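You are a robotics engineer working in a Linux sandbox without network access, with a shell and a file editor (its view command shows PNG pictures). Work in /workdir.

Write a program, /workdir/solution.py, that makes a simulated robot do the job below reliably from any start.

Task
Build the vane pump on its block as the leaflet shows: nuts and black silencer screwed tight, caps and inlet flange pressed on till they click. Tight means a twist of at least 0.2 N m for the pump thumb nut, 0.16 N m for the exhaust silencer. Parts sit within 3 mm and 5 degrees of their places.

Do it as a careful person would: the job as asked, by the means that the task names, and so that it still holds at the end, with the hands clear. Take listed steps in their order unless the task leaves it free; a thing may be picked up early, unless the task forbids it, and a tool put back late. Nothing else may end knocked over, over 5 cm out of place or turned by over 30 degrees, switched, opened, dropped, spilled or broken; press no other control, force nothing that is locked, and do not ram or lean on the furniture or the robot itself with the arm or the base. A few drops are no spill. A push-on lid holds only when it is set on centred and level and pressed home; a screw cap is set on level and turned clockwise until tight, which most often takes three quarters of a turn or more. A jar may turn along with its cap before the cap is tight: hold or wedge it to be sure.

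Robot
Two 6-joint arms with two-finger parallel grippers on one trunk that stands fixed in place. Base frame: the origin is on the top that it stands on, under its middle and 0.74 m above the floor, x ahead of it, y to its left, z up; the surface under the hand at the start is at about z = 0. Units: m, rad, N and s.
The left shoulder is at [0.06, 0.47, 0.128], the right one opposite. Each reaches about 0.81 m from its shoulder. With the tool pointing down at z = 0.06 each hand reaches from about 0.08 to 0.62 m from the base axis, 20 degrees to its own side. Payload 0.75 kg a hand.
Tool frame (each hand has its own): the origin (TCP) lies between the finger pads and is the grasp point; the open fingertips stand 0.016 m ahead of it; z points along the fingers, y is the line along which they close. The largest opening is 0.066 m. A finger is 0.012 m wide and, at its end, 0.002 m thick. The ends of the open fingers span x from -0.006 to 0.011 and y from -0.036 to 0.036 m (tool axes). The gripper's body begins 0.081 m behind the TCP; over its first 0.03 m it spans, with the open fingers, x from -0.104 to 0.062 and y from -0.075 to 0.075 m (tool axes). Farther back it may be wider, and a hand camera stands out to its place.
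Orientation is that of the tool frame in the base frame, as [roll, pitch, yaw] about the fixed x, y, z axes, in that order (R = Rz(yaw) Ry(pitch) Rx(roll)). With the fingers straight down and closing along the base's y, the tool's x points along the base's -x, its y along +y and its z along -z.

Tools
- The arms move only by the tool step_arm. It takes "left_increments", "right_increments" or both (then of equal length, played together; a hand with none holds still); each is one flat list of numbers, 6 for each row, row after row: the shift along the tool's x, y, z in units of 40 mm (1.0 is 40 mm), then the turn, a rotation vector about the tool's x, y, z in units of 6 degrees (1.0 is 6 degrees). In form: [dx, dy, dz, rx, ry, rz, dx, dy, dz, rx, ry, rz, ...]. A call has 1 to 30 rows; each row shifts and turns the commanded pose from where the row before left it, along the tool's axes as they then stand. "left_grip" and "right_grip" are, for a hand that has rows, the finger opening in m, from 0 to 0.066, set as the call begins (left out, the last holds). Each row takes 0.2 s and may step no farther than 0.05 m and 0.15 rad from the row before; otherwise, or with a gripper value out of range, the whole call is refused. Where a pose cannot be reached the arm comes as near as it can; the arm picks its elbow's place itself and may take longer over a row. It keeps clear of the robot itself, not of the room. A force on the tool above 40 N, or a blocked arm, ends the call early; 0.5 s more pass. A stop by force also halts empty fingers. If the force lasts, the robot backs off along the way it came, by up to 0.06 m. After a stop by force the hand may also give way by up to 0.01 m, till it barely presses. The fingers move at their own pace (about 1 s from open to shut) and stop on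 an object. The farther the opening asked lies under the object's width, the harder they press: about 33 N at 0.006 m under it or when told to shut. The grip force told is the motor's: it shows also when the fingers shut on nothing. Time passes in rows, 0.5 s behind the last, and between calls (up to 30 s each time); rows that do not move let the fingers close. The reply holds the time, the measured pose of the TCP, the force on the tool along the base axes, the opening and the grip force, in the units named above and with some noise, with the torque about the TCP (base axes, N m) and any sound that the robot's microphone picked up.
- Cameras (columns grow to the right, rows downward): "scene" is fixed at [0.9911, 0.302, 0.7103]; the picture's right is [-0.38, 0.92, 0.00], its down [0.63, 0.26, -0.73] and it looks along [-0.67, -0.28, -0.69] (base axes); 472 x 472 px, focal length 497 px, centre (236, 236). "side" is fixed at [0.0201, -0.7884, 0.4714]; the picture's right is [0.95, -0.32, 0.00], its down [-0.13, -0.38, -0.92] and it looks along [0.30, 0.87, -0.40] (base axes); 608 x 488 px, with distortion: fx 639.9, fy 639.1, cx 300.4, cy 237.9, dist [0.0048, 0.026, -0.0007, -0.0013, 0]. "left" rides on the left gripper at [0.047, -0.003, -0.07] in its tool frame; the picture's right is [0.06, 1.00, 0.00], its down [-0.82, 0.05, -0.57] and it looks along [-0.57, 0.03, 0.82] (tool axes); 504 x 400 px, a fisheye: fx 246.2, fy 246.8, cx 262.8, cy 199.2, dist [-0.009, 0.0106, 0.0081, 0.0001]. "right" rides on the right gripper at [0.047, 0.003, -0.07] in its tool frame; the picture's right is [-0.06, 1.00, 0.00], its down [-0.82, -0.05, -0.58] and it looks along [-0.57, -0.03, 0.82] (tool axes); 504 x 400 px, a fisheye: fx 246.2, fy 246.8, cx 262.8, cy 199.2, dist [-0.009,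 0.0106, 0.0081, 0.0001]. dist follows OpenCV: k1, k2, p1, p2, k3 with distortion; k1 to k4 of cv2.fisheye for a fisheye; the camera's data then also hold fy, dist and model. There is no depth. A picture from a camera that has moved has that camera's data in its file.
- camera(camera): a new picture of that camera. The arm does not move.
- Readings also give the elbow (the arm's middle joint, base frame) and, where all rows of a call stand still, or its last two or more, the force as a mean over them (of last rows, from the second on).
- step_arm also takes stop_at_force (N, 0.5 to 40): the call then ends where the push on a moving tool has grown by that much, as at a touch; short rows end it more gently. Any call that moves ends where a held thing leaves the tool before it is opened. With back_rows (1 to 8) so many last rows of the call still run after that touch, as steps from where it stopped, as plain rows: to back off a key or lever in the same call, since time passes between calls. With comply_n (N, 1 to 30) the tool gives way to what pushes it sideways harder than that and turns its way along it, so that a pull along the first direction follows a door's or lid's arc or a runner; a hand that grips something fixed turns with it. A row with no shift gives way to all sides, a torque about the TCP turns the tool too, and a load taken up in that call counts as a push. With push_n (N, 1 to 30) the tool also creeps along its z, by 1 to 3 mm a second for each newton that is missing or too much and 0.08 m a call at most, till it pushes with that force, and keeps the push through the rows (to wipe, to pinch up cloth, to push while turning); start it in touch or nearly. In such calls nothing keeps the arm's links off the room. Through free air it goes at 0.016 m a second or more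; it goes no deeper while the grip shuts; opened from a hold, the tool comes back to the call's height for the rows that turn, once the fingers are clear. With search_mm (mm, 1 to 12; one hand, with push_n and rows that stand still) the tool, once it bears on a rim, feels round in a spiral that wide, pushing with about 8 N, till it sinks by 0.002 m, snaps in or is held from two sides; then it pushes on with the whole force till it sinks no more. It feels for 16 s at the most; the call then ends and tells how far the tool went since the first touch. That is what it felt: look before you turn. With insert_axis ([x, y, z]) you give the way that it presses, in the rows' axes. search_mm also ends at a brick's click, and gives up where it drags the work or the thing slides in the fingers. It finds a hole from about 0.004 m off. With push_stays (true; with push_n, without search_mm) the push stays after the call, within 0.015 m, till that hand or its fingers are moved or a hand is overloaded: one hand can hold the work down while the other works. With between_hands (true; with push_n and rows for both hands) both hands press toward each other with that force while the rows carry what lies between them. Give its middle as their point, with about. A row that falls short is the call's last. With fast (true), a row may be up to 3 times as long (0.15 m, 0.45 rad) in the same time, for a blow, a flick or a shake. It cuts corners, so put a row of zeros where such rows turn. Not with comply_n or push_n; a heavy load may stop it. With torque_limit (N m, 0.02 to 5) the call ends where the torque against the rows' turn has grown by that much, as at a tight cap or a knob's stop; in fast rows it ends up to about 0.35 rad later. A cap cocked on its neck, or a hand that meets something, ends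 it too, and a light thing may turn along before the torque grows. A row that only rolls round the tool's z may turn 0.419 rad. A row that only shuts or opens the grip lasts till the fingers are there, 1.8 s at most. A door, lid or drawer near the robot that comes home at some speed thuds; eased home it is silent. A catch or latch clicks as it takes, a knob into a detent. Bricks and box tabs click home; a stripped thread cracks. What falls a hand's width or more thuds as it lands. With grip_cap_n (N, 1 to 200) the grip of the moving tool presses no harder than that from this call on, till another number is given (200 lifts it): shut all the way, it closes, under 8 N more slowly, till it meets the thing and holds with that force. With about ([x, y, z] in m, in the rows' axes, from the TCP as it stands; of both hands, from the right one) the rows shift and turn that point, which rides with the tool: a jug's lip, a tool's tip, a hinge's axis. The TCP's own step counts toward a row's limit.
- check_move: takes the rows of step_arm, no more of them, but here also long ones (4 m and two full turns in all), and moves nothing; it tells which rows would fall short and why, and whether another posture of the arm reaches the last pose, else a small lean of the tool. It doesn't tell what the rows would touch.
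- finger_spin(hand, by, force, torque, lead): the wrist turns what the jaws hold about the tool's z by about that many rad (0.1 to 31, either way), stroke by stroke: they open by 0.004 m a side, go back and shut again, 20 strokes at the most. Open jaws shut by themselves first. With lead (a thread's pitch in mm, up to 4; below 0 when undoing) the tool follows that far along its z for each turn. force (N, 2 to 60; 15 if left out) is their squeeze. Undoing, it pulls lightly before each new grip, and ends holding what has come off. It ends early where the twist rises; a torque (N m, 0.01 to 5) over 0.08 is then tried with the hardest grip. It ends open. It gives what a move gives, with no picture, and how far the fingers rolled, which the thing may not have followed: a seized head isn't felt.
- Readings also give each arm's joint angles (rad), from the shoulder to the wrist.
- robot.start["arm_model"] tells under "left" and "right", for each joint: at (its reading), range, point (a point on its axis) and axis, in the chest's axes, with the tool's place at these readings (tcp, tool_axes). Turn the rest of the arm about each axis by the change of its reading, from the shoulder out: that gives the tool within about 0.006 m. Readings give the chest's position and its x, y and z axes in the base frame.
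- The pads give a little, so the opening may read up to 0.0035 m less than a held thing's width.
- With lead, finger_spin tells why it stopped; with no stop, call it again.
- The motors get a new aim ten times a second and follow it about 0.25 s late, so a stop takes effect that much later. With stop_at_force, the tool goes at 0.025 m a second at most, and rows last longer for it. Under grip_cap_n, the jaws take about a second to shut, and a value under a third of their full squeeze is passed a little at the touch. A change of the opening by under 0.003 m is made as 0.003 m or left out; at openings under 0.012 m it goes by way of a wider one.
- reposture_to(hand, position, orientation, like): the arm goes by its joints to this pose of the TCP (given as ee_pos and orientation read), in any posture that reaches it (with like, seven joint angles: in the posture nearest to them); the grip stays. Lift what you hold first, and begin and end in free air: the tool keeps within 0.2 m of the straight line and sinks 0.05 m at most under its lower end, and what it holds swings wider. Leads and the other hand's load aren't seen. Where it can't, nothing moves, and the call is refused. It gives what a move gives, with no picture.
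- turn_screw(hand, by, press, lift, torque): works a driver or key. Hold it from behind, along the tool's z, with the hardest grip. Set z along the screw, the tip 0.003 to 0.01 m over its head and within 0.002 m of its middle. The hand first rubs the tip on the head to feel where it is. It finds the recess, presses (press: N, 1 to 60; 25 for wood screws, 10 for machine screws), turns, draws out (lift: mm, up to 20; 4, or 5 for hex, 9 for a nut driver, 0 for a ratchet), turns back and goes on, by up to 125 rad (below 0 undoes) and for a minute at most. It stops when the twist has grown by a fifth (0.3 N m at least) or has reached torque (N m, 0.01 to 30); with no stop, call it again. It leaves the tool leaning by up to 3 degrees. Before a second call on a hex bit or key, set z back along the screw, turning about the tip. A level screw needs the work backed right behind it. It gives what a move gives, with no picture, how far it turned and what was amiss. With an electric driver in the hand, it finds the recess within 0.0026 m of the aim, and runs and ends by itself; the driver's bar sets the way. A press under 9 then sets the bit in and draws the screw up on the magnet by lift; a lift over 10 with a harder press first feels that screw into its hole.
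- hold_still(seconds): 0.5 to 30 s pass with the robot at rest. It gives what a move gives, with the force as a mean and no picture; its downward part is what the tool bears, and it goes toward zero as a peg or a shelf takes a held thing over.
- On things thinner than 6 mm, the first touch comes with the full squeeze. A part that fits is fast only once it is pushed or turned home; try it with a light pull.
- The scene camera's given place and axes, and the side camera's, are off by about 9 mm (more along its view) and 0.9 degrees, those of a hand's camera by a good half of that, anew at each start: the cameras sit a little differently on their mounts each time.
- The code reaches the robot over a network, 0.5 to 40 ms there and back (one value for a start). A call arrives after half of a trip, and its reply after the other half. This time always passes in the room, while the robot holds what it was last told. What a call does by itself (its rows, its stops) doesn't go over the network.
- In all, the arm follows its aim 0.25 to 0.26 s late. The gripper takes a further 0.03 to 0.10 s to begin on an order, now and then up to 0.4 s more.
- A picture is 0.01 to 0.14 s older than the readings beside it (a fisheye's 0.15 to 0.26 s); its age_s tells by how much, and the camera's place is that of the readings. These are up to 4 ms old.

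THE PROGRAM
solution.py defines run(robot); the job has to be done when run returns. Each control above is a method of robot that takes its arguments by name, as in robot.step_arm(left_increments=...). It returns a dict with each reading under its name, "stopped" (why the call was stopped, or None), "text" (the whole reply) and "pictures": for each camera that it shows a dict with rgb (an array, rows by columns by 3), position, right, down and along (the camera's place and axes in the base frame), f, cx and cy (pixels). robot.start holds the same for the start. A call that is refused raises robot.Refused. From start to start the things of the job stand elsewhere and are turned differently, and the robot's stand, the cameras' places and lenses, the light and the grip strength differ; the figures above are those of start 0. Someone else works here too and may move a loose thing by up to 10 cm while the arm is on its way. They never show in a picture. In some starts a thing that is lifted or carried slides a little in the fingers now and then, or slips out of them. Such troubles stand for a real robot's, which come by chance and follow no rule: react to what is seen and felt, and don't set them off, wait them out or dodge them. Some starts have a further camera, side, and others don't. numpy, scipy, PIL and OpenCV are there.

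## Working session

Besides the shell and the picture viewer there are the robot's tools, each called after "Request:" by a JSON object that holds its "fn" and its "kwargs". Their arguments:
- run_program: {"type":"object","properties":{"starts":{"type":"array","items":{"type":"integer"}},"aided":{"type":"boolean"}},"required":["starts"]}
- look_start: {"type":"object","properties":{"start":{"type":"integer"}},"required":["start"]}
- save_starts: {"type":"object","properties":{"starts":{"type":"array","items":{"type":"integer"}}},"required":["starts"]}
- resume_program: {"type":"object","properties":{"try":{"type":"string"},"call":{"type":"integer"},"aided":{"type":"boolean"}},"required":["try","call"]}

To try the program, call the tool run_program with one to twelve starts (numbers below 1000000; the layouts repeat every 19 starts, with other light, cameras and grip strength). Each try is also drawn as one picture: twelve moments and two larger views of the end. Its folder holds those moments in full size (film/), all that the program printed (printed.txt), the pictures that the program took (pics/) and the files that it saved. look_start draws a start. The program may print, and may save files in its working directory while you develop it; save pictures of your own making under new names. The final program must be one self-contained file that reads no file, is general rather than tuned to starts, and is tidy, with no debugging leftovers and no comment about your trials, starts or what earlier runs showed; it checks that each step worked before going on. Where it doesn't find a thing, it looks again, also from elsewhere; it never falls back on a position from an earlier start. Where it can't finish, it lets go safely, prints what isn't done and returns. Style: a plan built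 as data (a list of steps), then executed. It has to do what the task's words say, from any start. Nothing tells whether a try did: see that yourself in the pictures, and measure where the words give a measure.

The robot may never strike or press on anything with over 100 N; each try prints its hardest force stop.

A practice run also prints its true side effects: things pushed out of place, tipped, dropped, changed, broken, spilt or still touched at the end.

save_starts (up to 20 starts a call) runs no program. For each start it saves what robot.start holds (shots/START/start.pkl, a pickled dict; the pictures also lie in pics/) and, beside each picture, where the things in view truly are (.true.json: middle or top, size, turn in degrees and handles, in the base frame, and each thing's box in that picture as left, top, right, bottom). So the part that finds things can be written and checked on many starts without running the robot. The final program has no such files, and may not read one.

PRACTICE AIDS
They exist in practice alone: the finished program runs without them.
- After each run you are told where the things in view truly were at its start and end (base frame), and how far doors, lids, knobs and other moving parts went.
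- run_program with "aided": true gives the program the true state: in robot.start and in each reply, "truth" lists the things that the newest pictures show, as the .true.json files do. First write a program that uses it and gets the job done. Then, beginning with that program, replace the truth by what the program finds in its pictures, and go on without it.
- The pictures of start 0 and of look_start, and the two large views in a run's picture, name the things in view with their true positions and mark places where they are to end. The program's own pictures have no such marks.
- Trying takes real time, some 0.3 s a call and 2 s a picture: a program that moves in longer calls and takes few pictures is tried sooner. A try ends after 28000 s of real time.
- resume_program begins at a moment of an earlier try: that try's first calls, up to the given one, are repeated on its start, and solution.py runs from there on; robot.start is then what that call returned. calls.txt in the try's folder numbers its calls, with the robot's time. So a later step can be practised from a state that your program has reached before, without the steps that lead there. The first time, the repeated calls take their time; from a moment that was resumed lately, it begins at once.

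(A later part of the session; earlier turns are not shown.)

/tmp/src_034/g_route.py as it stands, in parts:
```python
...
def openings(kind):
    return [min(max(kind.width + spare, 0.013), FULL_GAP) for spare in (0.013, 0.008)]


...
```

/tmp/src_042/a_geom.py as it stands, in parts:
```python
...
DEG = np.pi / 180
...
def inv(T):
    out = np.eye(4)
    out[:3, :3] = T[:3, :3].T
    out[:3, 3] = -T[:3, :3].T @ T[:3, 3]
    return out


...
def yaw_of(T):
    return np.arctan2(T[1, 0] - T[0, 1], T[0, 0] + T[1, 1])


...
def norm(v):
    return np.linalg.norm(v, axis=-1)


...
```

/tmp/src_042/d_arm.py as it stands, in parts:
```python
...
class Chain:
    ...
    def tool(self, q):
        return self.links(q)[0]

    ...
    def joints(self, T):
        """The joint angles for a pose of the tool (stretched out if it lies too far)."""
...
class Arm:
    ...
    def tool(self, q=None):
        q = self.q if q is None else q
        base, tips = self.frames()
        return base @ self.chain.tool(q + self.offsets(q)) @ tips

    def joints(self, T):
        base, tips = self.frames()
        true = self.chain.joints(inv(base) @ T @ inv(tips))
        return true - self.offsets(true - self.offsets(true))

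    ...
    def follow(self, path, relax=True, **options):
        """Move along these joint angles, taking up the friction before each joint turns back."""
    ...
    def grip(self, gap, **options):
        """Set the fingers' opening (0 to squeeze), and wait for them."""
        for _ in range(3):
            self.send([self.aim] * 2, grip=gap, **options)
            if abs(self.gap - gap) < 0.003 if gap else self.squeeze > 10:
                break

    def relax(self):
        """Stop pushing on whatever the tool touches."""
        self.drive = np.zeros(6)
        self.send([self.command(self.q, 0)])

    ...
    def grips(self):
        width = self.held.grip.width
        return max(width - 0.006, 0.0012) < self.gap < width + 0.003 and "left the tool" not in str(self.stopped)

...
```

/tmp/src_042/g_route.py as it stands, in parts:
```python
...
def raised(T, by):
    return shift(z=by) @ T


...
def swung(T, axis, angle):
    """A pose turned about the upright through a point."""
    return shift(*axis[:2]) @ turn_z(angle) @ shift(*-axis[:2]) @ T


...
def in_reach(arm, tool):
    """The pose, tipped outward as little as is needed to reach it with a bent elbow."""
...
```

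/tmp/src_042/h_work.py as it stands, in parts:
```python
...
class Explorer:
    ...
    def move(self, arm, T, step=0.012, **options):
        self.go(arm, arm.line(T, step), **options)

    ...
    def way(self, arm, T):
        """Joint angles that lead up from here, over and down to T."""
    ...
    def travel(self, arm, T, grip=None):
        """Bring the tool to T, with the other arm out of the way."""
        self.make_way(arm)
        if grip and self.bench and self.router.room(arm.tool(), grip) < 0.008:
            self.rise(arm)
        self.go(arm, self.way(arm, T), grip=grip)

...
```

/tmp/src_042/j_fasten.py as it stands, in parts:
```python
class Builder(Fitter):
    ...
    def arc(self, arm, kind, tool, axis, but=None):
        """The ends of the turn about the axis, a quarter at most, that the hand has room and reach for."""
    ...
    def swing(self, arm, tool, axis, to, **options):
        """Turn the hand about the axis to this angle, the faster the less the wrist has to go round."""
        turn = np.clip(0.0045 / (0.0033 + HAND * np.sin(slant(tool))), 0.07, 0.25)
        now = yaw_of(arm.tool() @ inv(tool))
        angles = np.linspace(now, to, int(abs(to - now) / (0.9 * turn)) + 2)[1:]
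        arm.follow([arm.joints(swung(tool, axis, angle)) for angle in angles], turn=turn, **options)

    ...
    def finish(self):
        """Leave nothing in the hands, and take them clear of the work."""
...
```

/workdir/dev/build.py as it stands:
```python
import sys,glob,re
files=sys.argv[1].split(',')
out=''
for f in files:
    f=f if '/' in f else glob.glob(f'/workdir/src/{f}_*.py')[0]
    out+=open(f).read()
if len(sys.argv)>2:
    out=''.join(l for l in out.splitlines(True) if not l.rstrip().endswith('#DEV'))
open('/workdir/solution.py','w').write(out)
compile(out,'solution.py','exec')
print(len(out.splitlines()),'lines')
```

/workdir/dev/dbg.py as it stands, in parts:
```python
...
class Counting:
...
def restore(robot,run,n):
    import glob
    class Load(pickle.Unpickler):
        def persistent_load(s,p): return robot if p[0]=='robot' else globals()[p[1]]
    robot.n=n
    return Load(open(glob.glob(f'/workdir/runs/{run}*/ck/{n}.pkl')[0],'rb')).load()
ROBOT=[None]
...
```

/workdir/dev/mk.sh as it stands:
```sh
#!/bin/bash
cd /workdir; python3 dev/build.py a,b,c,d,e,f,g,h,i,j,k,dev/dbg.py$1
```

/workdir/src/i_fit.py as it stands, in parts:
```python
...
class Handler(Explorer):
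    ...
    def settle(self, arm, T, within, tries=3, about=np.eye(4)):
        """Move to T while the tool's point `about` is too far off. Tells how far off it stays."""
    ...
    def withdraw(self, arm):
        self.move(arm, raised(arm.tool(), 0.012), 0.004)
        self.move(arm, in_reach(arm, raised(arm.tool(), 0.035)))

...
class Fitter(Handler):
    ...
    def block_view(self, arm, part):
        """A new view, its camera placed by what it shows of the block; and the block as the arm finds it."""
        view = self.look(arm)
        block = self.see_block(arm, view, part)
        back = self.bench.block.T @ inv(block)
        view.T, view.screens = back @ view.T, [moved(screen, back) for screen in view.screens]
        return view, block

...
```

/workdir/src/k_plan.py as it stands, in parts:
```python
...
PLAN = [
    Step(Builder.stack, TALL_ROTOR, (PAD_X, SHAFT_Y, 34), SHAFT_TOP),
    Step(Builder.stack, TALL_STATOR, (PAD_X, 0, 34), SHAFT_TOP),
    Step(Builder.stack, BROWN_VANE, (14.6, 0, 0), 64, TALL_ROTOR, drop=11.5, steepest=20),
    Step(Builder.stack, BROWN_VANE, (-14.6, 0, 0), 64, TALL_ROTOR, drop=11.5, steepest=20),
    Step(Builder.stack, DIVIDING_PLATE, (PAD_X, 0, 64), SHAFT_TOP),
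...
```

```bash
cd /workdir; cat src/i_fit.py
```

```text
# ---------------------------------------------------------------- handling the parts

NUDGES = [(0, 0), (0, 0), *[(r * MM * np.cos(a), r * MM * np.sin(a))
                            for r, count in ((1.2, 6), (2.2, 8)) for a in np.arange(count) * 2 * np.pi * 5 / count]]
PLAY = np.array([0.9, 0.9, 0]) * MM
IN_HAND = [(0.0005, 0.0005, 0.008, 1), (0.0007, 0.004, 0.02, 4), (0.003, 0.003, 0.008, 4), (0.002, 0.003, 0.08, 6),
           (0.002, 0.003, 0.3, 10)]


def squared(part):
    """A held part's pose in the tool's frame, once the closing pads have centred it and lined it up."""
    T, flat = part.T, part.grip.endwise or part.kind.period and len(part.grip.sides) <= 2
    middle = apply(T, (0, 0, part.grip.height))
    across = np.eye(3)[np.argmax(np.abs(T[1, :3]))] * T[1, :3] if flat else T[1, :3] * [1, 1, 0]
    return pose(middle * [1, 0, 1], turn_between(T[:3, :3] @ unit(across), (0, 1, 0))) @ shift(*-middle) @ T


def encloses(part, thing, prism):
    """Whether a round part sits over this slim prism of a thing."""
    middle = apply(thing.T, (*prism.outline[:, :2].mean(0), 0))
    return not part.kind.period and np.ptp(prism.outline[:, 1]) < 0.015 and norm((middle - part.T[:3, 3])[:2]) < 0.004


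class Handler(Explorer):
    """Picks parts up, keeps an eye on them in the hand and sets them down."""

    def settle(self, arm, T, within, tries=3, about=np.eye(4)):
        """Move to T while the tool's point `about` is too far off. Tells how far off it stays."""
        for left in range(tries, -1, -1):
            miss = (arm.tool() @ about - T @ about)[:3, 3]
            if norm(miss * [1, 1, 0.5]) < within or not left:
                trace('settle',tries-left,miss*1000) #DEV
                return miss
            self.move(arm, T)

    def take(self, part, leg):
        """Look at a part twice on the way down to it, grip it and lift it."""
        arm, kind, planned = leg.arm, part.kind, part.T
        G = inv(planned) @ leg.take.tool
        clear = apply(planned, kind.solid.points)[:, 2].max() - apply(leg.take.tool, PAD[:3, 3])[2] + 0.018
        self.travel(arm, in_reach(arm, raised(leg.take.tool, clear + 0.04)), leg.take.gap)
        for along in (0.004, 0.002):
            if not self.refit(self.look(arm), part, along):
                self.bench.loose.remove(part)
                self.seek(kind, planned[:3, 3])
                raise Moved(f"the {kind.name} has been moved")
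            change = twist(inv(planned) @ part.T)
            if norm(change[:3]) > 0.008 or norm(change[3:]) > 8 * DEG:
                raise Moved(f"the {kind.name} has been moved")
            if along > 0.003:
                self.move(arm, in_reach(arm, raised(part.T @ G, clear)))
        self.move(arm, raised(part.T @ G, 0.008), 0.008)
        if self.settle(arm, part.T @ G, 0.001)[2] > 0.005:
            raise Trouble(f"the fingers met something beside the {kind.name}")
        if apply(part.T, kind.solid.points)[:, 2].max() - tips(part.T @ G)[:, 2].min() < 0.0045:
            arm.follow(arm.line(raised(part.T @ G, -0.005), 0.002), relax=False)
        self.bench.loose.remove(part)
        arm.held = Thing(kind, inv(arm.tool()) @ part.T, leg.take.grip)
        arm.grip(0)
        arm.check_grip()
        self.move(arm, in_reach(arm, raised(arm.tool(), 0.03)), 0.006)
        self.see_held(arm, self.look(arm), first=True)

    def see_held(self, arm, view, first=False):
        """Fit the held part anew. It may have slid between the pads, most likely downward, or swung about them."""
        arm.check_grip()
        tool, kind, guess = arm.tool(), arm.held.kind, squared(arm.held)
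        seen = copy.copy(view)
        seen.screens = bodies(fingers(round(arm.held.grip.width / MM) + 2.6), tool)
        seen = self.bench.screened(seen, kind, tool @ guess)
        to_own = adjoint(inv(guess) @ PAD @ turn_y(np.arctan2(-tool[2, 0], -tool[2, 2])))
        fit = Fit(tool @ guess, support=-np.inf)
        for aside, down, swing, tries in IN_HAND[2 * first:]:
            doubt = to_own @ np.diag(np.array([aside, 0.0004, down, 0.008, swing, 0.012]) ** 2) @ to_own.T
            further = best_fit(seen, kind.shape, tool @ guess, doubt, tries, (14, 8, 4, 2, 2) if tries > 1 else (3, 2, 2))
            if further.support > 1.08 * fit.support + 0.7:
                fit = further
        trace('held',round(arm.gap*1000,1),round(fit.support,1),round(fit.score,2),round(fit.share,2),twist(inv(PAD)@inv(tool)@fit.T@inv(arm.held.T)@PAD)*SC,note('held',seen,[(kind.shape,fit.T)])) #DEV
        arm.held.T = inv(tool) @ fit.T if fit.score > 0.35 and fit.share > 0.15 else guess

    def let_go(self, arm, gap):
        """Stop pushing, open the fingers and lift them clear. Gives the part as it was left."""
        arm.relax()
        part, arm.held = Thing(arm.held.kind, arm.part()), None
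        arm.grip(gap)
        self.withdraw(arm)
        return part

    def withdraw(self, arm):
        self.move(arm, raised(arm.tool(), 0.012), 0.004)
        self.move(arm, in_reach(arm, raised(arm.tool(), 0.035)))

    def set_down(self, arm, T, gap):
        """Stand the held part on the table at T."""
        self.travel(arm, in_reach(arm, raised(T, 0.02) @ inv(arm.held.T)))
        self.see_held(arm, self.look(arm))
        self.move(arm, raised(T, 0.006) @ inv(arm.held.T))
        self.move(arm, raised(T, -0.003) @ inv(arm.held.T), 0.003, relax=False)
        part = self.let_go(arm, gap)
        part.T = shift(*(part.T - T)[:2, 3]) @ T
        self.bench.loose.append(part)

    def shelve(self, arm):
        """Set the held part on a free spot of the table, away from where it is now."""
        part = Thing(arm.held.kind, arm.part())
        self.rise(arm)
        turns = range(0, 360, round(part.kind.period / DEG) or 20)
        spots = [T @ turn_z(yaw * DEG) for T in self.router.stops(part, part.kind.rests) for yaw in turns
                 if norm((T - part.T)[:2, 3]) > 0.1]
        tools = [(T, T @ inv(arm.held.T)) for T in spots]
        ways = [(strain(arm, tool) + 8 * tool[2, 1] ** 2, T, tool) for T, tool in tools if slant(tool) < 65 * DEG]
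        ways = [(cost, T, self.router.grasp(arm, arm.held.grip, tool))
                for cost, T, tool in sorted(ways, key=lambda way: way[0])[:40]]
        for cost, T, grasp in sorted(ways, key=lambda way: way[0] + way[2].cost):
            if cost + grasp.cost < np.inf and arm.allows(self.way(arm, grasp.tool)):
                return self.set_down(arm, T, grasp.gap)
        raise Trouble(f"there is no room to set the {part.kind.name} down")

    def plan_leg(self, kind, target, steepest):
        """The part to move next on the way to having one of this kind at the target, and its leg."""
        for _ in range(20):
            parts = [part for part in self.bench.loose if part.kind is kind] or [self.seek(kind)]
            part = min(parts, key=lambda part: norm(part.T[:3, 3] - target[:3, 3]))
            legs = self.router.route(part, target, steepest)
            part, leg = (part, legs[0]) if legs else self.router.unblock(part)
            if leg is None:
                break
            trace('route',part.kind.name,[f"{l.arm.side} {slant(l.take.tool)/DEG:.0f}/{slant(l.give.tool)/DEG:.0f} ({l.take.cost:.1f},{l.give.cost:.1f}) {l.target[:2,3]}" for l in legs] if legs else ('LIFT',leg.arm.side,round(slant(leg.take.tool)/DEG),round(leg.take.cost,1),leg.take.grip.width,leg.take.gap)) #DEV
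            self.make_way(leg.arm)
            refused = [(leg.arm, grasp.tool, np.inf) for grasp in (leg.take, leg.give)
                       if grasp and not leg.arm.allows(self.way(leg.arm, grasp.tool))]
            if not refused:
                return part, leg
            self.router.barred += refused
        raise Trouble(f"no hand can get at the {kind.name}")

    def bring(self, kind, target, steepest):
        """Get a part into the hand that will take it to the target. Gives the leg and the part's end pose."""
        for _ in range(9):
            part, leg = self.plan_leg(kind, target, steepest)
            end = leg.give and leg.give.tool @ inv(leg.take.tool) @ part.T
            try:
                self.take(part, leg)
            except Moved:
                trace('MOVED') #DEV
                continue
            except Trouble:
                self.router.barred.append((leg.arm, leg.take.tool, 1.0))
                raise
            if leg.target is target:
                return leg, end
            if leg.give:
                self.set_down(leg.arm, end, leg.give.gap)
            else:
                self.shelve(leg.arm)
        raise Trouble(f"the {kind.name} couldn't be brought")


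class Fitter(Handler):
    """Builds the parts in. Places are reckoned from the block, as the working hand's camera sees it."""

    def see_block(self, arm, view, part):
        """The block's pose as this arm finds it, in a view that shows the part before it."""
        block = self.bench.block
        seen = self.bench.screened(view, block.kind, block.T, block)
        seen.screens = seen.screens + bodies(part.kind.shape, part.T)
        fit = best_fit(seen, block.kind.shape, block.T, self.calibration.doubt(arm, arm.q), 2, (9, 5, 3, 2, 2))
        trace('block',round(fit.score,2),round(fit.support),twist(inv(block.T@shift(0.03,0,0.1))@fit.T@shift(0.03,0,0.1))*SC,note('block',seen,[(block.kind.shape,fit.T)])) #DEV
        return fit.T if fit.score > 0.3 else block.T

    def sight(self, arm):
        view = self.look(arm)
        self.see_held(arm, view)
        return self.see_block(arm, view, Thing(arm.held.kind, arm.part()))

    def place(self, step):
        """The step's place in the block's frame."""
        host = next((thing for thing in self.bench.built if thing.kind is step.host), self.bench.block)
        return inv(self.bench.block.T) @ host.T @ step.place

    def fetch(self, step):
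        """Get the step's part in hand. Gives the leg, and the part's pose at release in the block's frame."""
        leg, end = self.bring(step.kind, self.bench.block.T @ raised(self.place(step), step.drop), step.steepest)
        return leg, inv(self.bench.block.T) @ end

    def lower(self, arm, T, entry):
        """Lower the held part, in short steps near the entry's height, to a little below T or till it is held up."""
        goal = z = arm.part()[2, 3]
        while goal > T[2, 3] - 0.005 and z - goal < 0.0045:
            goal = max(goal - (0.003 if goal > entry - 0.01 else 0.008), T[2, 3] - 0.005)
            if not arm.follow(arm.line(at_height(T, goal) @ inv(arm.held.T), 0.003), relax=False):
                break
            z = arm.part()[2, 3]
            trace('lower',round(goal*1000),(arm.part()-at_height(T,goal))[:3,3]*1000,arm.force) #DEV

    def insert(self, arm, step, place):
        """Lower the held part to its place, lifting it and shifting it a little when it catches.
        A vane is lifted above the shaft, which else hides it from the camera."""
        def over(block, z):
            return block @ at_height(place, z) @ inv(arm.held.T)

        hover = step.entry + 0.004
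        for count, nudge in enumerate(NUDGES):
            if step.host or not count:
                self.travel(arm, in_reach(arm, over(self.bench.block.T, SHAFT_TOP * MM if step.host else hover + 0.012)))
                block = self.sight(arm)
                if self.router.room(over(self.bench.block.T, place[2, 3]), arm.held.grip.width) < -0.001:
                    raise Trouble(f"the {step.kind.name} has slid too far in the fingers")
                self.move(arm, over(block, hover + 0.004), 0.008)
                self.settle(arm, over(block, hover), 0.001, 2, arm.held.T)
            aim = self.sight(arm) @ shift(*nudge)
            self.settle(arm, over(aim, hover), 0.0008, 2, arm.held.T)
            self.lower(arm, aim @ place, step.entry)
            block = self.sight(arm)
            now = inv(block) @ arm.part()
            trace('INSERTED',twist(inv(place)@now)*SC) #DEV
            if now[2, 3] - place[2, 3] < 0.003:
                return block
            hover = hover if step.host else now[2, 3] + 0.004
            self.move(arm, over(block, hover), 0.003)
        raise Trouble(f"the {step.kind.name} won't go in")

    def block_view(self, arm, part):
        """A new view, its camera placed by what it shows of the block; and the block as the arm finds it."""
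        view = self.look(arm)
        block = self.see_block(arm, view, part)
        back = self.bench.block.T @ inv(block)
        view.T, view.screens = back @ view.T, [moved(screen, back) for screen in view.screens]
        return view, block

    def locate(self, view, part, along, sunk=False):
        """Fit a part on the block anew. Of one that is sunk into others, only the top shows."""
        level = part.T[2, 3] + (part.kind.height + 0.004 if sunk else 0.004)
        view, shape = copy.copy(view), part.kind.top if sunk else part.kind.shape
        for thing in (thing for thing in self.bench.built + [self.bench.block] if thing is not part):
            view.screens = view.screens + bodies([prism for prism in thing.kind.shape if thing.T[2, 3] + prism.z1 > level
                                                  and not encloses(part, thing, prism)], thing.T)
        to_own = adjoint(shift(z=part.kind.height / 2))
        doubt = np.r_[along, along, 0.002, 8 * along, 8 * along, 0.04 if part.kind.period else 0.001]
        fit = best_fit(view, shape, part.T, to_own @ np.diag(doubt ** 2) @ to_own.T, 3, (8, 4, 2, 2))
        fit.seen,fit.shape=view,shape #DEV
        return fit

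    def inspect(self, arm, step):
        """The step's part, if the camera finds it in its place or, after further looks, caught above it."""
        kind, seat, sunk = step.kind, self.bench.block.T @ self.place(step), step.host is not None
        top = apply(seat, (0, 0, kind.height))
        others = (self.viewpoints(arm, top, 0.17, [(yaw, 0) for yaw, _ in ALL_SIDES], PLUMB) if sunk
                  else self.viewpoints(arm, top, 0.17, ALL_SIDES))
        heights = np.arange(seat[2, 3], seat[2, 3] + MM if sunk else step.entry + 0.004, 0.005)
        merits, part = np.zeros(len(heights)), None
        for T in (None, *islice(others, 2)):
            if T is not None:
                self.travel(arm, T, FULL_GAP)
            view, _ = self.block_view(arm, Thing(kind, seat))
            fits = [self.locate(view, Thing(kind, at_height(seat, z)), 0.001, sunk) for z in heights]
            merits += [fit.support * fit.score * (1.3 if fit is fits[0] else 1) for fit in fits]
            fit = fits[np.argmax(merits)]
            trace('inspect',step.kind.name,round(fit.score,2),round(fit.share,2),round(fit.support),twist(inv(seat)@fit.T)*SC,np.round([f.support*f.score for f in fits],1),tint_fits(fit.seen,step.kind,fit.T,kind.height-MM),note('sits',fit.seen,[(fit.shape,fit.T)])) #DEV
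            if sunk and fit.share > 0.55 and tint_fits(view, kind, fit.T, kind.height - MM):
                fit.T = at_height(fit.T, seat[2, 3])
            elif sunk or fit.share < 0.2:
                continue
            if fit.score > 0.4:
                self.follow_rotor(view, seat)
                part = Thing(kind, fit.T)
                if fit.T[2, 3] < seat[2, 3] + 0.003:
                    break
        return part

    def follow_rotor(self, view, seat):
        """A rotor has play on its shaft: see how the one beside this seat stands now."""
        for rotor in self.bench.built:
            if rotor.kind in (TALL_ROTOR, SHORT_ROTOR) and (np.abs(rotor.T - seat)[:3, 3] < (0.02, 0.02, 0.005)).all():
                fit = self.locate(view, rotor, 0.0005, True)
                trace('rotor',round(fit.score,2),twist(inv(self.bench.block.T)@fit.T)*SC,true_yaws()) #DEV
                if fit.score > 0.4:
                    rotor.T = at_height(fit.T, rotor.T[2, 3])

    def on_place(self, step, height=0.003):
        """The loose part that lies on the step's place, or up to this much above it."""
        seat = self.bench.block.T @ self.place(step)
        for part in self.bench.loose:
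            miss = twist(inv(seat) @ part.T)
            if (part.kind is step.kind and norm(miss[:2]) < 0.003 and miss[2] < height
                    and norm([*miss[3:5], wrap(miss[5], part.kind.period) if part.kind.period else 0]) < 5 * DEG):
                return part

    def accept(self, step, height=0.003):
        """Count the step's part as built in, if it lies in its place."""
        part = self.on_place(step, height)
        if part is None:
            raise Trouble(f"the {step.kind.name} isn't in its place")
        self.bench.loose.remove(part)
        seat = self.bench.block.T @ self.place(step)
        part.T = shift(*seat[:3, 3] + np.clip((part.T - seat)[:3, 3], -PLAY, PLAY)) @ turn_z(yaw_of(part.T))
        self.bench.build_in(part)

    def release(self, leg, step):
        """Let go of the part on its place, and see where it stays."""
        self.let_go(leg.arm, leg.give.gap)
        return self.look_after(leg.arm, step)

    def look_after(self, arm, step):
        """Look for the step's part on its place, else round about; from now on it counts as loose."""
        part = self.inspect(arm, step)
        if part is None:
            return self.seek(step.kind, (self.bench.block.T @ self.place(step))[:3, 3])
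        self.bench.loose.append(part)
        return part

    def straighten(self, arm, block, place):
        """A vane may have turned its rotor on the shaft. Draw it back, past the middle by the play in the slot."""
        def aside():
            return (inv(block) @ arm.part())[1, 3] - SHAFT_Y * MM

        trace('aside',round(aside()*1000,2),true_yaws()) #DEV
        goal = -np.clip(0.5 * aside(), -0.0007, 0.0007)
        T = shift(place[0, 3], SHAFT_Y * MM + goal, place[2, 3] - 0.003) @ turn_z(np.pi * round(yaw_of(place) / np.pi))
        for _ in range(4):
            if abs(aside() - goal) < 0.0005:
                break
            self.move(arm, block @ T @ inv(arm.held.T))
            trace('drawn',round(goal*1000,2),round(aside()*1000,2)) #DEV

    def stack(self, step):
        """Lower the part over the shaft and the studs, or into its slot."""
        if not self.on_place(step):
            leg, place = self.fetch(step)
            block = self.insert(leg.arm, step, place)
            if step.host:
                self.straighten(leg.arm, block, place)
            self.release(leg, step)
        self.accept(step)
```

```bash
cd /workdir; cat > dev/z4.py <<'EOF'

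def run(robot):
    robot=ROBOT[0]=Counting(robot)
    F=self=restore(robot,'042_start250',1109)
    for step in (PLAN[12],PLAN[11],PLAN[10]):
        place=F.place(step); seat=F.bench.block.T@place
        part=min((p for p in F.bench.built if p.kind is step.kind),key=lambda p:norm((p.T-seat)[:3,3]))
        F.bench.built.remove(part); F.bench.loose.append(part)
        F.bench.loose.remove(part); F.bench.built.append(part)
        options = [(arm, grasp, *self.arc(arm, step.kind, grasp.tool, seat[:3, 3], part))
                   for (arm, _), grasp in self.router.options(part, seat, step.kind.grips, step.steepest).items()]
        arm, grasp, first, last = min(options, key=lambda way: way[1].cost + 1 / (0.01 + way[2] - way[3]))
        self.travel(arm, in_reach(arm, raised(swung(grasp.tool, seat[:3, 3], first), 0.035)), grasp.grip.openings[0])
        view, block = self.block_view(arm, part)
        end=block@place; tool=end@inv(seat)@grasp.tool; axis=end[:3,3]
        self.move(arm, swung(tool, axis, last), 0.006)
        self.settle(arm, swung(tool, axis, last), 0.002, 2)
        print(step,arm.side,first/DEG,last/DEG)
        for a,b in ((last,first),(first,last),(first,last),(last,first)):
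            self.swing(arm,tool,axis,a); self.settle(arm, swung(tool, axis, a), 0.002, 2)
            arm.grip(0, grip_cap_n=step.squeeze)
            out=[]
            for ang in np.linspace(a,b,int(abs(a-b)/(4*DEG))+1)[1:]:
                arm.follow([arm.joints(swung(raised(tool,-0.003*(b<a)),axis,ang))],relax=False)
                out.append((-arm.torque,yaw_of(arm.tool()@inv(tool))/DEG))
            print('undo' if b>a else 'tighten',round(arm.squeeze),np.array(out)[:,0]); print('     ',np.round(np.array(out)[:,1]).astype(int),arm.sounds[-60:])
            arm.relax(); arm.grip(step.kind.grips[0].openings[0],grip_cap_n=200)
        self.withdraw(arm)
    F.finish()
EOF
dev/mk.sh ,dev/z4.py
```

```text
2163 lines
```

Request:
{"fn": "resume_program", "kwargs": {"try": "042_start250", "call": 1109, "aided": true}}

```text
start 250: the program ran to its end; ended at 2516 s after 336 calls; force stops 0; side effects: none; picture: runs/043_start250/film.png
truly, at the start (base frame, m): tall rotor middle [0.387, -0.05, 0.015], turned 57.0 degrees; tall stator middle [0.188, 0.248, 0.015], turned 98.0 degrees; dividing plate middle [0.316, 0.224, 0.005], turned -87.0 degrees; short rotor middle [0.29, -0.113, 0.01], turned -161.0 degrees; short stator middle [0.128, -0.29, 0.01], turned -147.0 degrees; end plate middle [0.158, -0.164, 0.006], turned 17.0 degrees; brown vane middle [0.14, 0.104, 0.019], turned -90.0 degrees; brown vane middle [0.14, 0.068, 0.019], turned -90.0 degrees; black vane middle [0.14, 0.032, 0.014], turned -90.0 degrees; black vane middle [0.14, -0.004, 0.014], turned -90.0 degrees; pump thumb nut middle [0.307, -0.312, 0.009], turned 92.0 degrees; pump thumb nut middle [0.381, 0.143, 0.009], turned -89.0 degrees; shaft cap middle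 [0.331, -0.165, 0.009], turned -169.0 degrees; inlet flange middle [0.5, 0.322, 0.015], turned 78.0 degrees; ballast cap middle [0.357, 0.349, 0.009], turned -145.0 degrees; exhaust silencer middle [0.391, 0.067, 0.016], turned 178.0 degrees
truly, at the end (base frame, m): tall rotor middle [0.29, 0.056, 0.049], turned 90.0 degrees; tall stator middle [0.29, 0.049, 0.049], turned -90.0 degrees; dividing plate middle [0.29, 0.051, 0.069], turned -90.0 degrees; short rotor middle [0.29, 0.056, 0.084], turned -88.0 degrees; short stator middle [0.29, 0.05, 0.084], turned -90.0 degrees; end plate middle [0.29, 0.051, 0.1], turned -90.0 degrees; brown vane middle [0.275, 0.055, 0.049], turned 90.0 degrees; brown vane middle [0.304, 0.056, 0.049], turned -90.0 degrees; black vane middle [0.304, 0.056, 0.084], turned -89.0 degrees; black vane middle [0.276, 0.055, 0.084], turned 93.0 degrees; pump thumb nut middle [0.29, 0.092, 0.115], turned 27.0 degrees; pump thumb nut middle [0.29, 0.008, 0.115], turned 73.0 degrees; shaft cap middle [0.331, -0.165, 0.009], turned -169.0 degrees; inlet flange middle [0.5, 0.322, 0.015], turned 78.0 degrees; ballast cap middle [0.357, 0.349, 0.009], turned -145.0 degrees; exhaust silencer middle [0.218, -0.001, 0.053], turned 47.0 degrees
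41]
      [ 11   7   3  -1  -5  -9 -13 -17 -22 -26 -30 -34 -38 -42 -46 -50 -54 -58 -62 -66 -70 -73] 
tighten 22 [0.37 0.55 0.48 0.45 0.37 0.39 0.58 0.51 0.47 0.44 0.5  0.52 0.74 0.6  0.47 0.37 0.49 0.64 0.58 0.54 0.47 0.4 ]
      [ 12   9   5   1  -4  -8 -11 -16 -20 -25 -29 -32 -36 -40 -45 -49 -53 -56 -61 -65 -69 -74] 
undo 23 [-0.4  -0.33 -0.31 -0.28 -0.2  -0.16 -0.09 -0.12 -0.08 -0.03 -0.08 -0.09 -0.12 -0.13 -0.09 -0.07 -0.11 -0.02 -0.09 -0.09 -0.07 -0.09]
      [-72 -68 -64 -60 -55 -51 -47 -43 -38 -34 -30 -26 -22 -18 -14 -10  -6  -2   2   6  10  14] 
screw the pump thumb nut left 45.0 -45.0
undo 23 [-0.14 -0.22 -0.3  -0.31 -0.35 -0.29 -0.29 -0.2  -0.21 -0.14 -0.17 -0.17 -0.11 -0.14 -0.08 -0.09 -0.11 -0.08 -0.06 -0.05 -0.03 -0.08]
      [-41 -37 -34 -30 -26 -22 -17 -13  -9  -5   0   3   8  12  16  20  24  28  32  37  41  45] 
tighten 23 [0.04 0.05 0.03 0.02 0.06 0.07 0.06 0.1  0.09 0.11 0.12 0.16 0.22 0.26 0.27 0.28 0.31 0.32 0.31 0.37 0.29 0.22]
      [ 41  37  33  29  25  21  17  13   9   5   0  -4  -7 -11 -16 -19 -24 -27 -32 -35 -40 -44] 
tighten 23 [0.15 0.12 0.08 0.17 0.33 0.31 0.24 0.28 0.21 0.11 0.12 0.29 0.4  0.32 0.24 0.27 0.16 0.11 0.2  0.31 0.29 0.22]
      [ 42  38  33  29  26  22  17  13   9   5   1  -3  -7 -11 -16 -20 -24 -28 -32 -36 -40 -45] 
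undo 23 [-0.13 -0.11 -0.23 -0.33 -0.27 -0.3  -0.28 -0.21 -0.16 -0.16 -0.15 -0.16 -0.08 -0.16 -0.07 -0.09 -0.06 -0.06 -0.09 -0.06 -0.08 -0.04]
      [-42 -37 -34 -30 -26 -22 -17 -13  -9  -5   0   3   8  12  16  20  24  28  32  37  41  45] 
screw the pump thumb nut left 45.0 -45.0
undo 23 [-0.37 -0.32 -0.28 -0.27 -0.2  -0.2  -0.18 -0.16 -0.14 -0.11 -0.08 -0.12 -0.09 -0.07 -0.04 -0.07 -0.07 -0.07 -0.04 -0.01 -0.05 -0.03]
      [-42 -38 -34 -30 -25 -21 -17 -13  -9  -5   0   4   8  12  16  20  24  29  32  37  41  45] 
tighten 23 [ 0.1   0.02  0.11  0.04 -0.01  0.08  0.02  0.06  0.07  0.06  0.11  0.11  0.11  0.09  0.15  0.22  0.22  0.25  0.3   0.29  0.26  0.37]
      [ 41  37  33  29  25  20  17  12   8   4   1  -4  -8 -12 -16 -20 -24 -28 -32 -36 -40 -44] 
tighten 23 [0.3  0.26 0.23 0.1  0.11 0.21 0.3  0.34 0.28 0.19 0.2  0.14 0.08 0.17 0.31 0.28 0.3  0.25 0.2  0.13 0.08 0.24]
      [ 42  38  34  29  25  21  17  13   9   5   1  -3  -8 -12 -15 -19 -23 -27 -32 -36 -41 -44] 
undo 23 [-0.24 -0.31 -0.3  -0.26 -0.17 -0.19 -0.18 -0.14 -0.15 -0.11 -0.08 -0.07 -0.09 -0.03 -0.07 -0.04 -0.09 -0.04 -0.09 -0.05 -0.03 -0.02]
      [-42 -38 -34 -30 -25 -21 -17 -13  -9  -4   0   4   8  12  16  20  24  29  33  37  41  45]
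```

```bash
cd /workdir; cat runs/043_start250/printed.txt; grep -i "crack\|heard" runs/043_start250/replies.txt | head; grep -n "shut" runs/042_start2*/trace.txt | awk '{print $1,$4}' | sed 's/:.*\]//' | sort | awk '{a[$1]=a[$1]" "$2} END{for(k in a) print k, substr(a[k],1,60), "...", substr(a[k],length(a[k])-30)}'
```

```text
screw the exhaust silencer left 14.999999999999998 -74.99999999999999
undo 24 [-0.39 -0.33 -0.28 -0.22 -0.18 -0.16 -0.05 -0.1  -0.02 -0.03 -0.05 -0.07 -0.05 -0.04 -0.14 -0.05 -0.02 -0.11 -0.03 -0.04 -0.05 -0.07]
      [-72 -68 -64 -59 -55 -51 -47 -43 -38 -34 -30 -26 -22 -18 -14 -10  -6  -2   2   6  10  15] 
tighten 23 [0.07 0.07 0.04 0.07 0.13 0.11 0.09 0.15 0.06 0.13 0.1  0.14 0.07 0.11 0.09 0.13 0.23 0.25 0.27 0.33 0.34 0.41]
      [ 11   7   3  -1  -5  -9 -13 -17 -22 -26 -30 -34 -38 -42 -46 -50 -54 -58 -62 -66 -70 -73] 
tighten 22 [0.37 0.55 0.48 0.45 0.37 0.39 0.58 0.51 0.47 0.44 0.5  0.52 0.74 0.6  0.47 0.37 0.49 0.64 0.58 0.54 0.47 0.4 ]
      [ 12   9   5   1  -4  -8 -11 -16 -20 -25 -29 -32 -36 -40 -45 -49 -53 -56 -61 -65 -69 -74] 
undo 23 [-0.4  -0.33 -0.31 -0.28 -0.2  -0.16 -0.09 -0.12 -0.08 -0.03 -0.08 -0.09 -0.12 -0.13 -0.09 -0.07 -0.11 -0.02 -0.09 -0.09 -0.07 -0.09]
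      [-72 -68 -64 -60 -55 -51 -47 -43 -38 -34 -30 -26 -22 -18 -14 -10  -6  -2   2   6  10  14] 
screw the pump thumb nut left 45.0 -45.0
undo 23 [-0.14 -0.22 -0.3  -0.31 -0.35 -0.29 -0.29 -0.2  -0.21 -0.14 -0.17 -0.17 -0.11 -0.14 -0.08 -0.09 -0.11 -0.08 -0.06 -0.05 -0.03 -0.08]
      [-41 -37 -34 -30 -26 -22 -17 -13  -9  -5   0   3   8  12  16  20  24  28  32  37  41  45] 
tighten 23 [0.04 0.05 0.03 0.02 0.06 0.07 0.06 0.1  0.09 0.11 0.12 0.16 0.22 0.26 0.27 0.28 0.31 0.32 0.31 0.37 0.29 0.22]
      [ 41  37  33  29  25  21  17  13   9   5   0  -4  -7 -11 -16 -19 -24 -27 -32 -35 -40 -44] 
tighten 23 [0.15 0.12 0.08 0.17 0.33 0.31 0.24 0.28 0.21 0.11 0.12 0.29 0.4  0.32 0.24 0.27 0.16 0.11 0.2  0.31 0.29 0.22]
      [ 42  38  33  29  26  22  17  13   9   5   1  -3  -7 -11 -16 -20 -24 -28 -32 -36 -40 -45] 
undo 23 [-0.13 -0.11 -0.23 -0.33 -0.27 -0.3  -0.28 -0.21 -0.16 -0.16 -0.15 -0.16 -0.08 -0.16 -0.07 -0.09 -0.06 -0.06 -0.09 -0.06 -0.08 -0.04]
      [-42 -37 -34 -30 -26 -22 -17 -13  -9  -5   0   3   8  12  16  20  24  28  32  37  41  45] 
screw the pump thumb nut left 45.0 -45.0
undo 23 [-0.37 -0.32 -0.28 -0.27 -0.2  -0.2  -0.18 -0.16 -0.14 -0.11 -0.08 -0.12 -0.09 -0.07 -0.04 -0.07 -0.07 -0.07 -0.04 -0.01 -0.05 -0.03]
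      [-42 -38 -34 -30 -25 -21 -17 -13  -9  -5   0   4   8  12  16  20  24  29  32  37  41  45] 
tighten 23 [ 0.1   0.02  0.11  0.04 -0.01  0.08  0.02  0.06  0.07  0.06  0.11  0.11  0.11  0.09  0.15  0.22  0.22  0.25  0.3   0.29  0.26  0.37]
      [ 41  37  33  29  25  20  17  12   8   4   1  -4  -8 -12 -16 -20 -24 -28 -32 -36 -40 -44] 
tighten 23 [0.3  0.26 0.23 0.1  0.11 0.21 0.3  0.34 0.28 0.19 0.2  0.14 0.08 0.17 0.31 0.28 0.3  0.25 0.2  0.13 0.08 0.24]
      [ 42  38  34  29  25  21  17  13   9   5   1  -3  -8 -12 -15 -19 -23 -27 -32 -36 -41 -44] 
undo 23 [-0.24 -0.31 -0.3  -0.26 -0.17 -0.19 -0.18 -0.14 -0.15 -0.11 -0.08 -0.07 -0.09 -0.03 -0.07 -0.04 -0.09 -0.04 -0.09 -0.05 -0.03 -0.02]
      [-42 -38 -34 -30 -25 -21 -17 -13  -9  -4   0   4   8  12  16  20  24  29  33  37  41  45] 
runs/042_start252/trace.txt  21.6 21.9 22.0 22.1 22.2 22.3 22.7 22.9 23.6 23.9 24.3 24.3 ... 2 27.3 27.3 27.4 27.5 27.6 27.7
runs/042_start250/trace.txt  22.6 22.7 22.7 22.7 22.7 22.7 22.7 22.7 22.7 22.7 22.7 22.7 ... 5 23.5 23.5 23.6 23.7 23.7 23.9
runs/042_start251/trace.txt  19.3 19.3 19.4 19.4 19.4 19.5 19.8 19.8 19.8 19.9 19.9 20.0 ... 4 33.4 33.4 33.4 33.5 33.5 33.5
runs/042_start248/trace.txt  23.3 23.3 23.5 23.6 23.6 23.6 23.7 23.7 23.7 23.7 23.7 23.8 ... 3 24.3 24.3 24.3 24.3 24.5 24.5
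runs/042_start247/trace.txt  19.1 19.2 19.3 19.4 19.5 19.8 19.9 20.2 20.2 21.3 21.8 22.0 ... 3 33.3 33.4 33.4 33.4 33.5 33.5
runs/042_start253/trace.txt  19.0 19.1 19.2 19.2 19.2 19.3 19.4 19.5 19.5 19.6 19.7 19.8 ... 4 33.4 33.5 33.5 33.5 33.7 33.8
```

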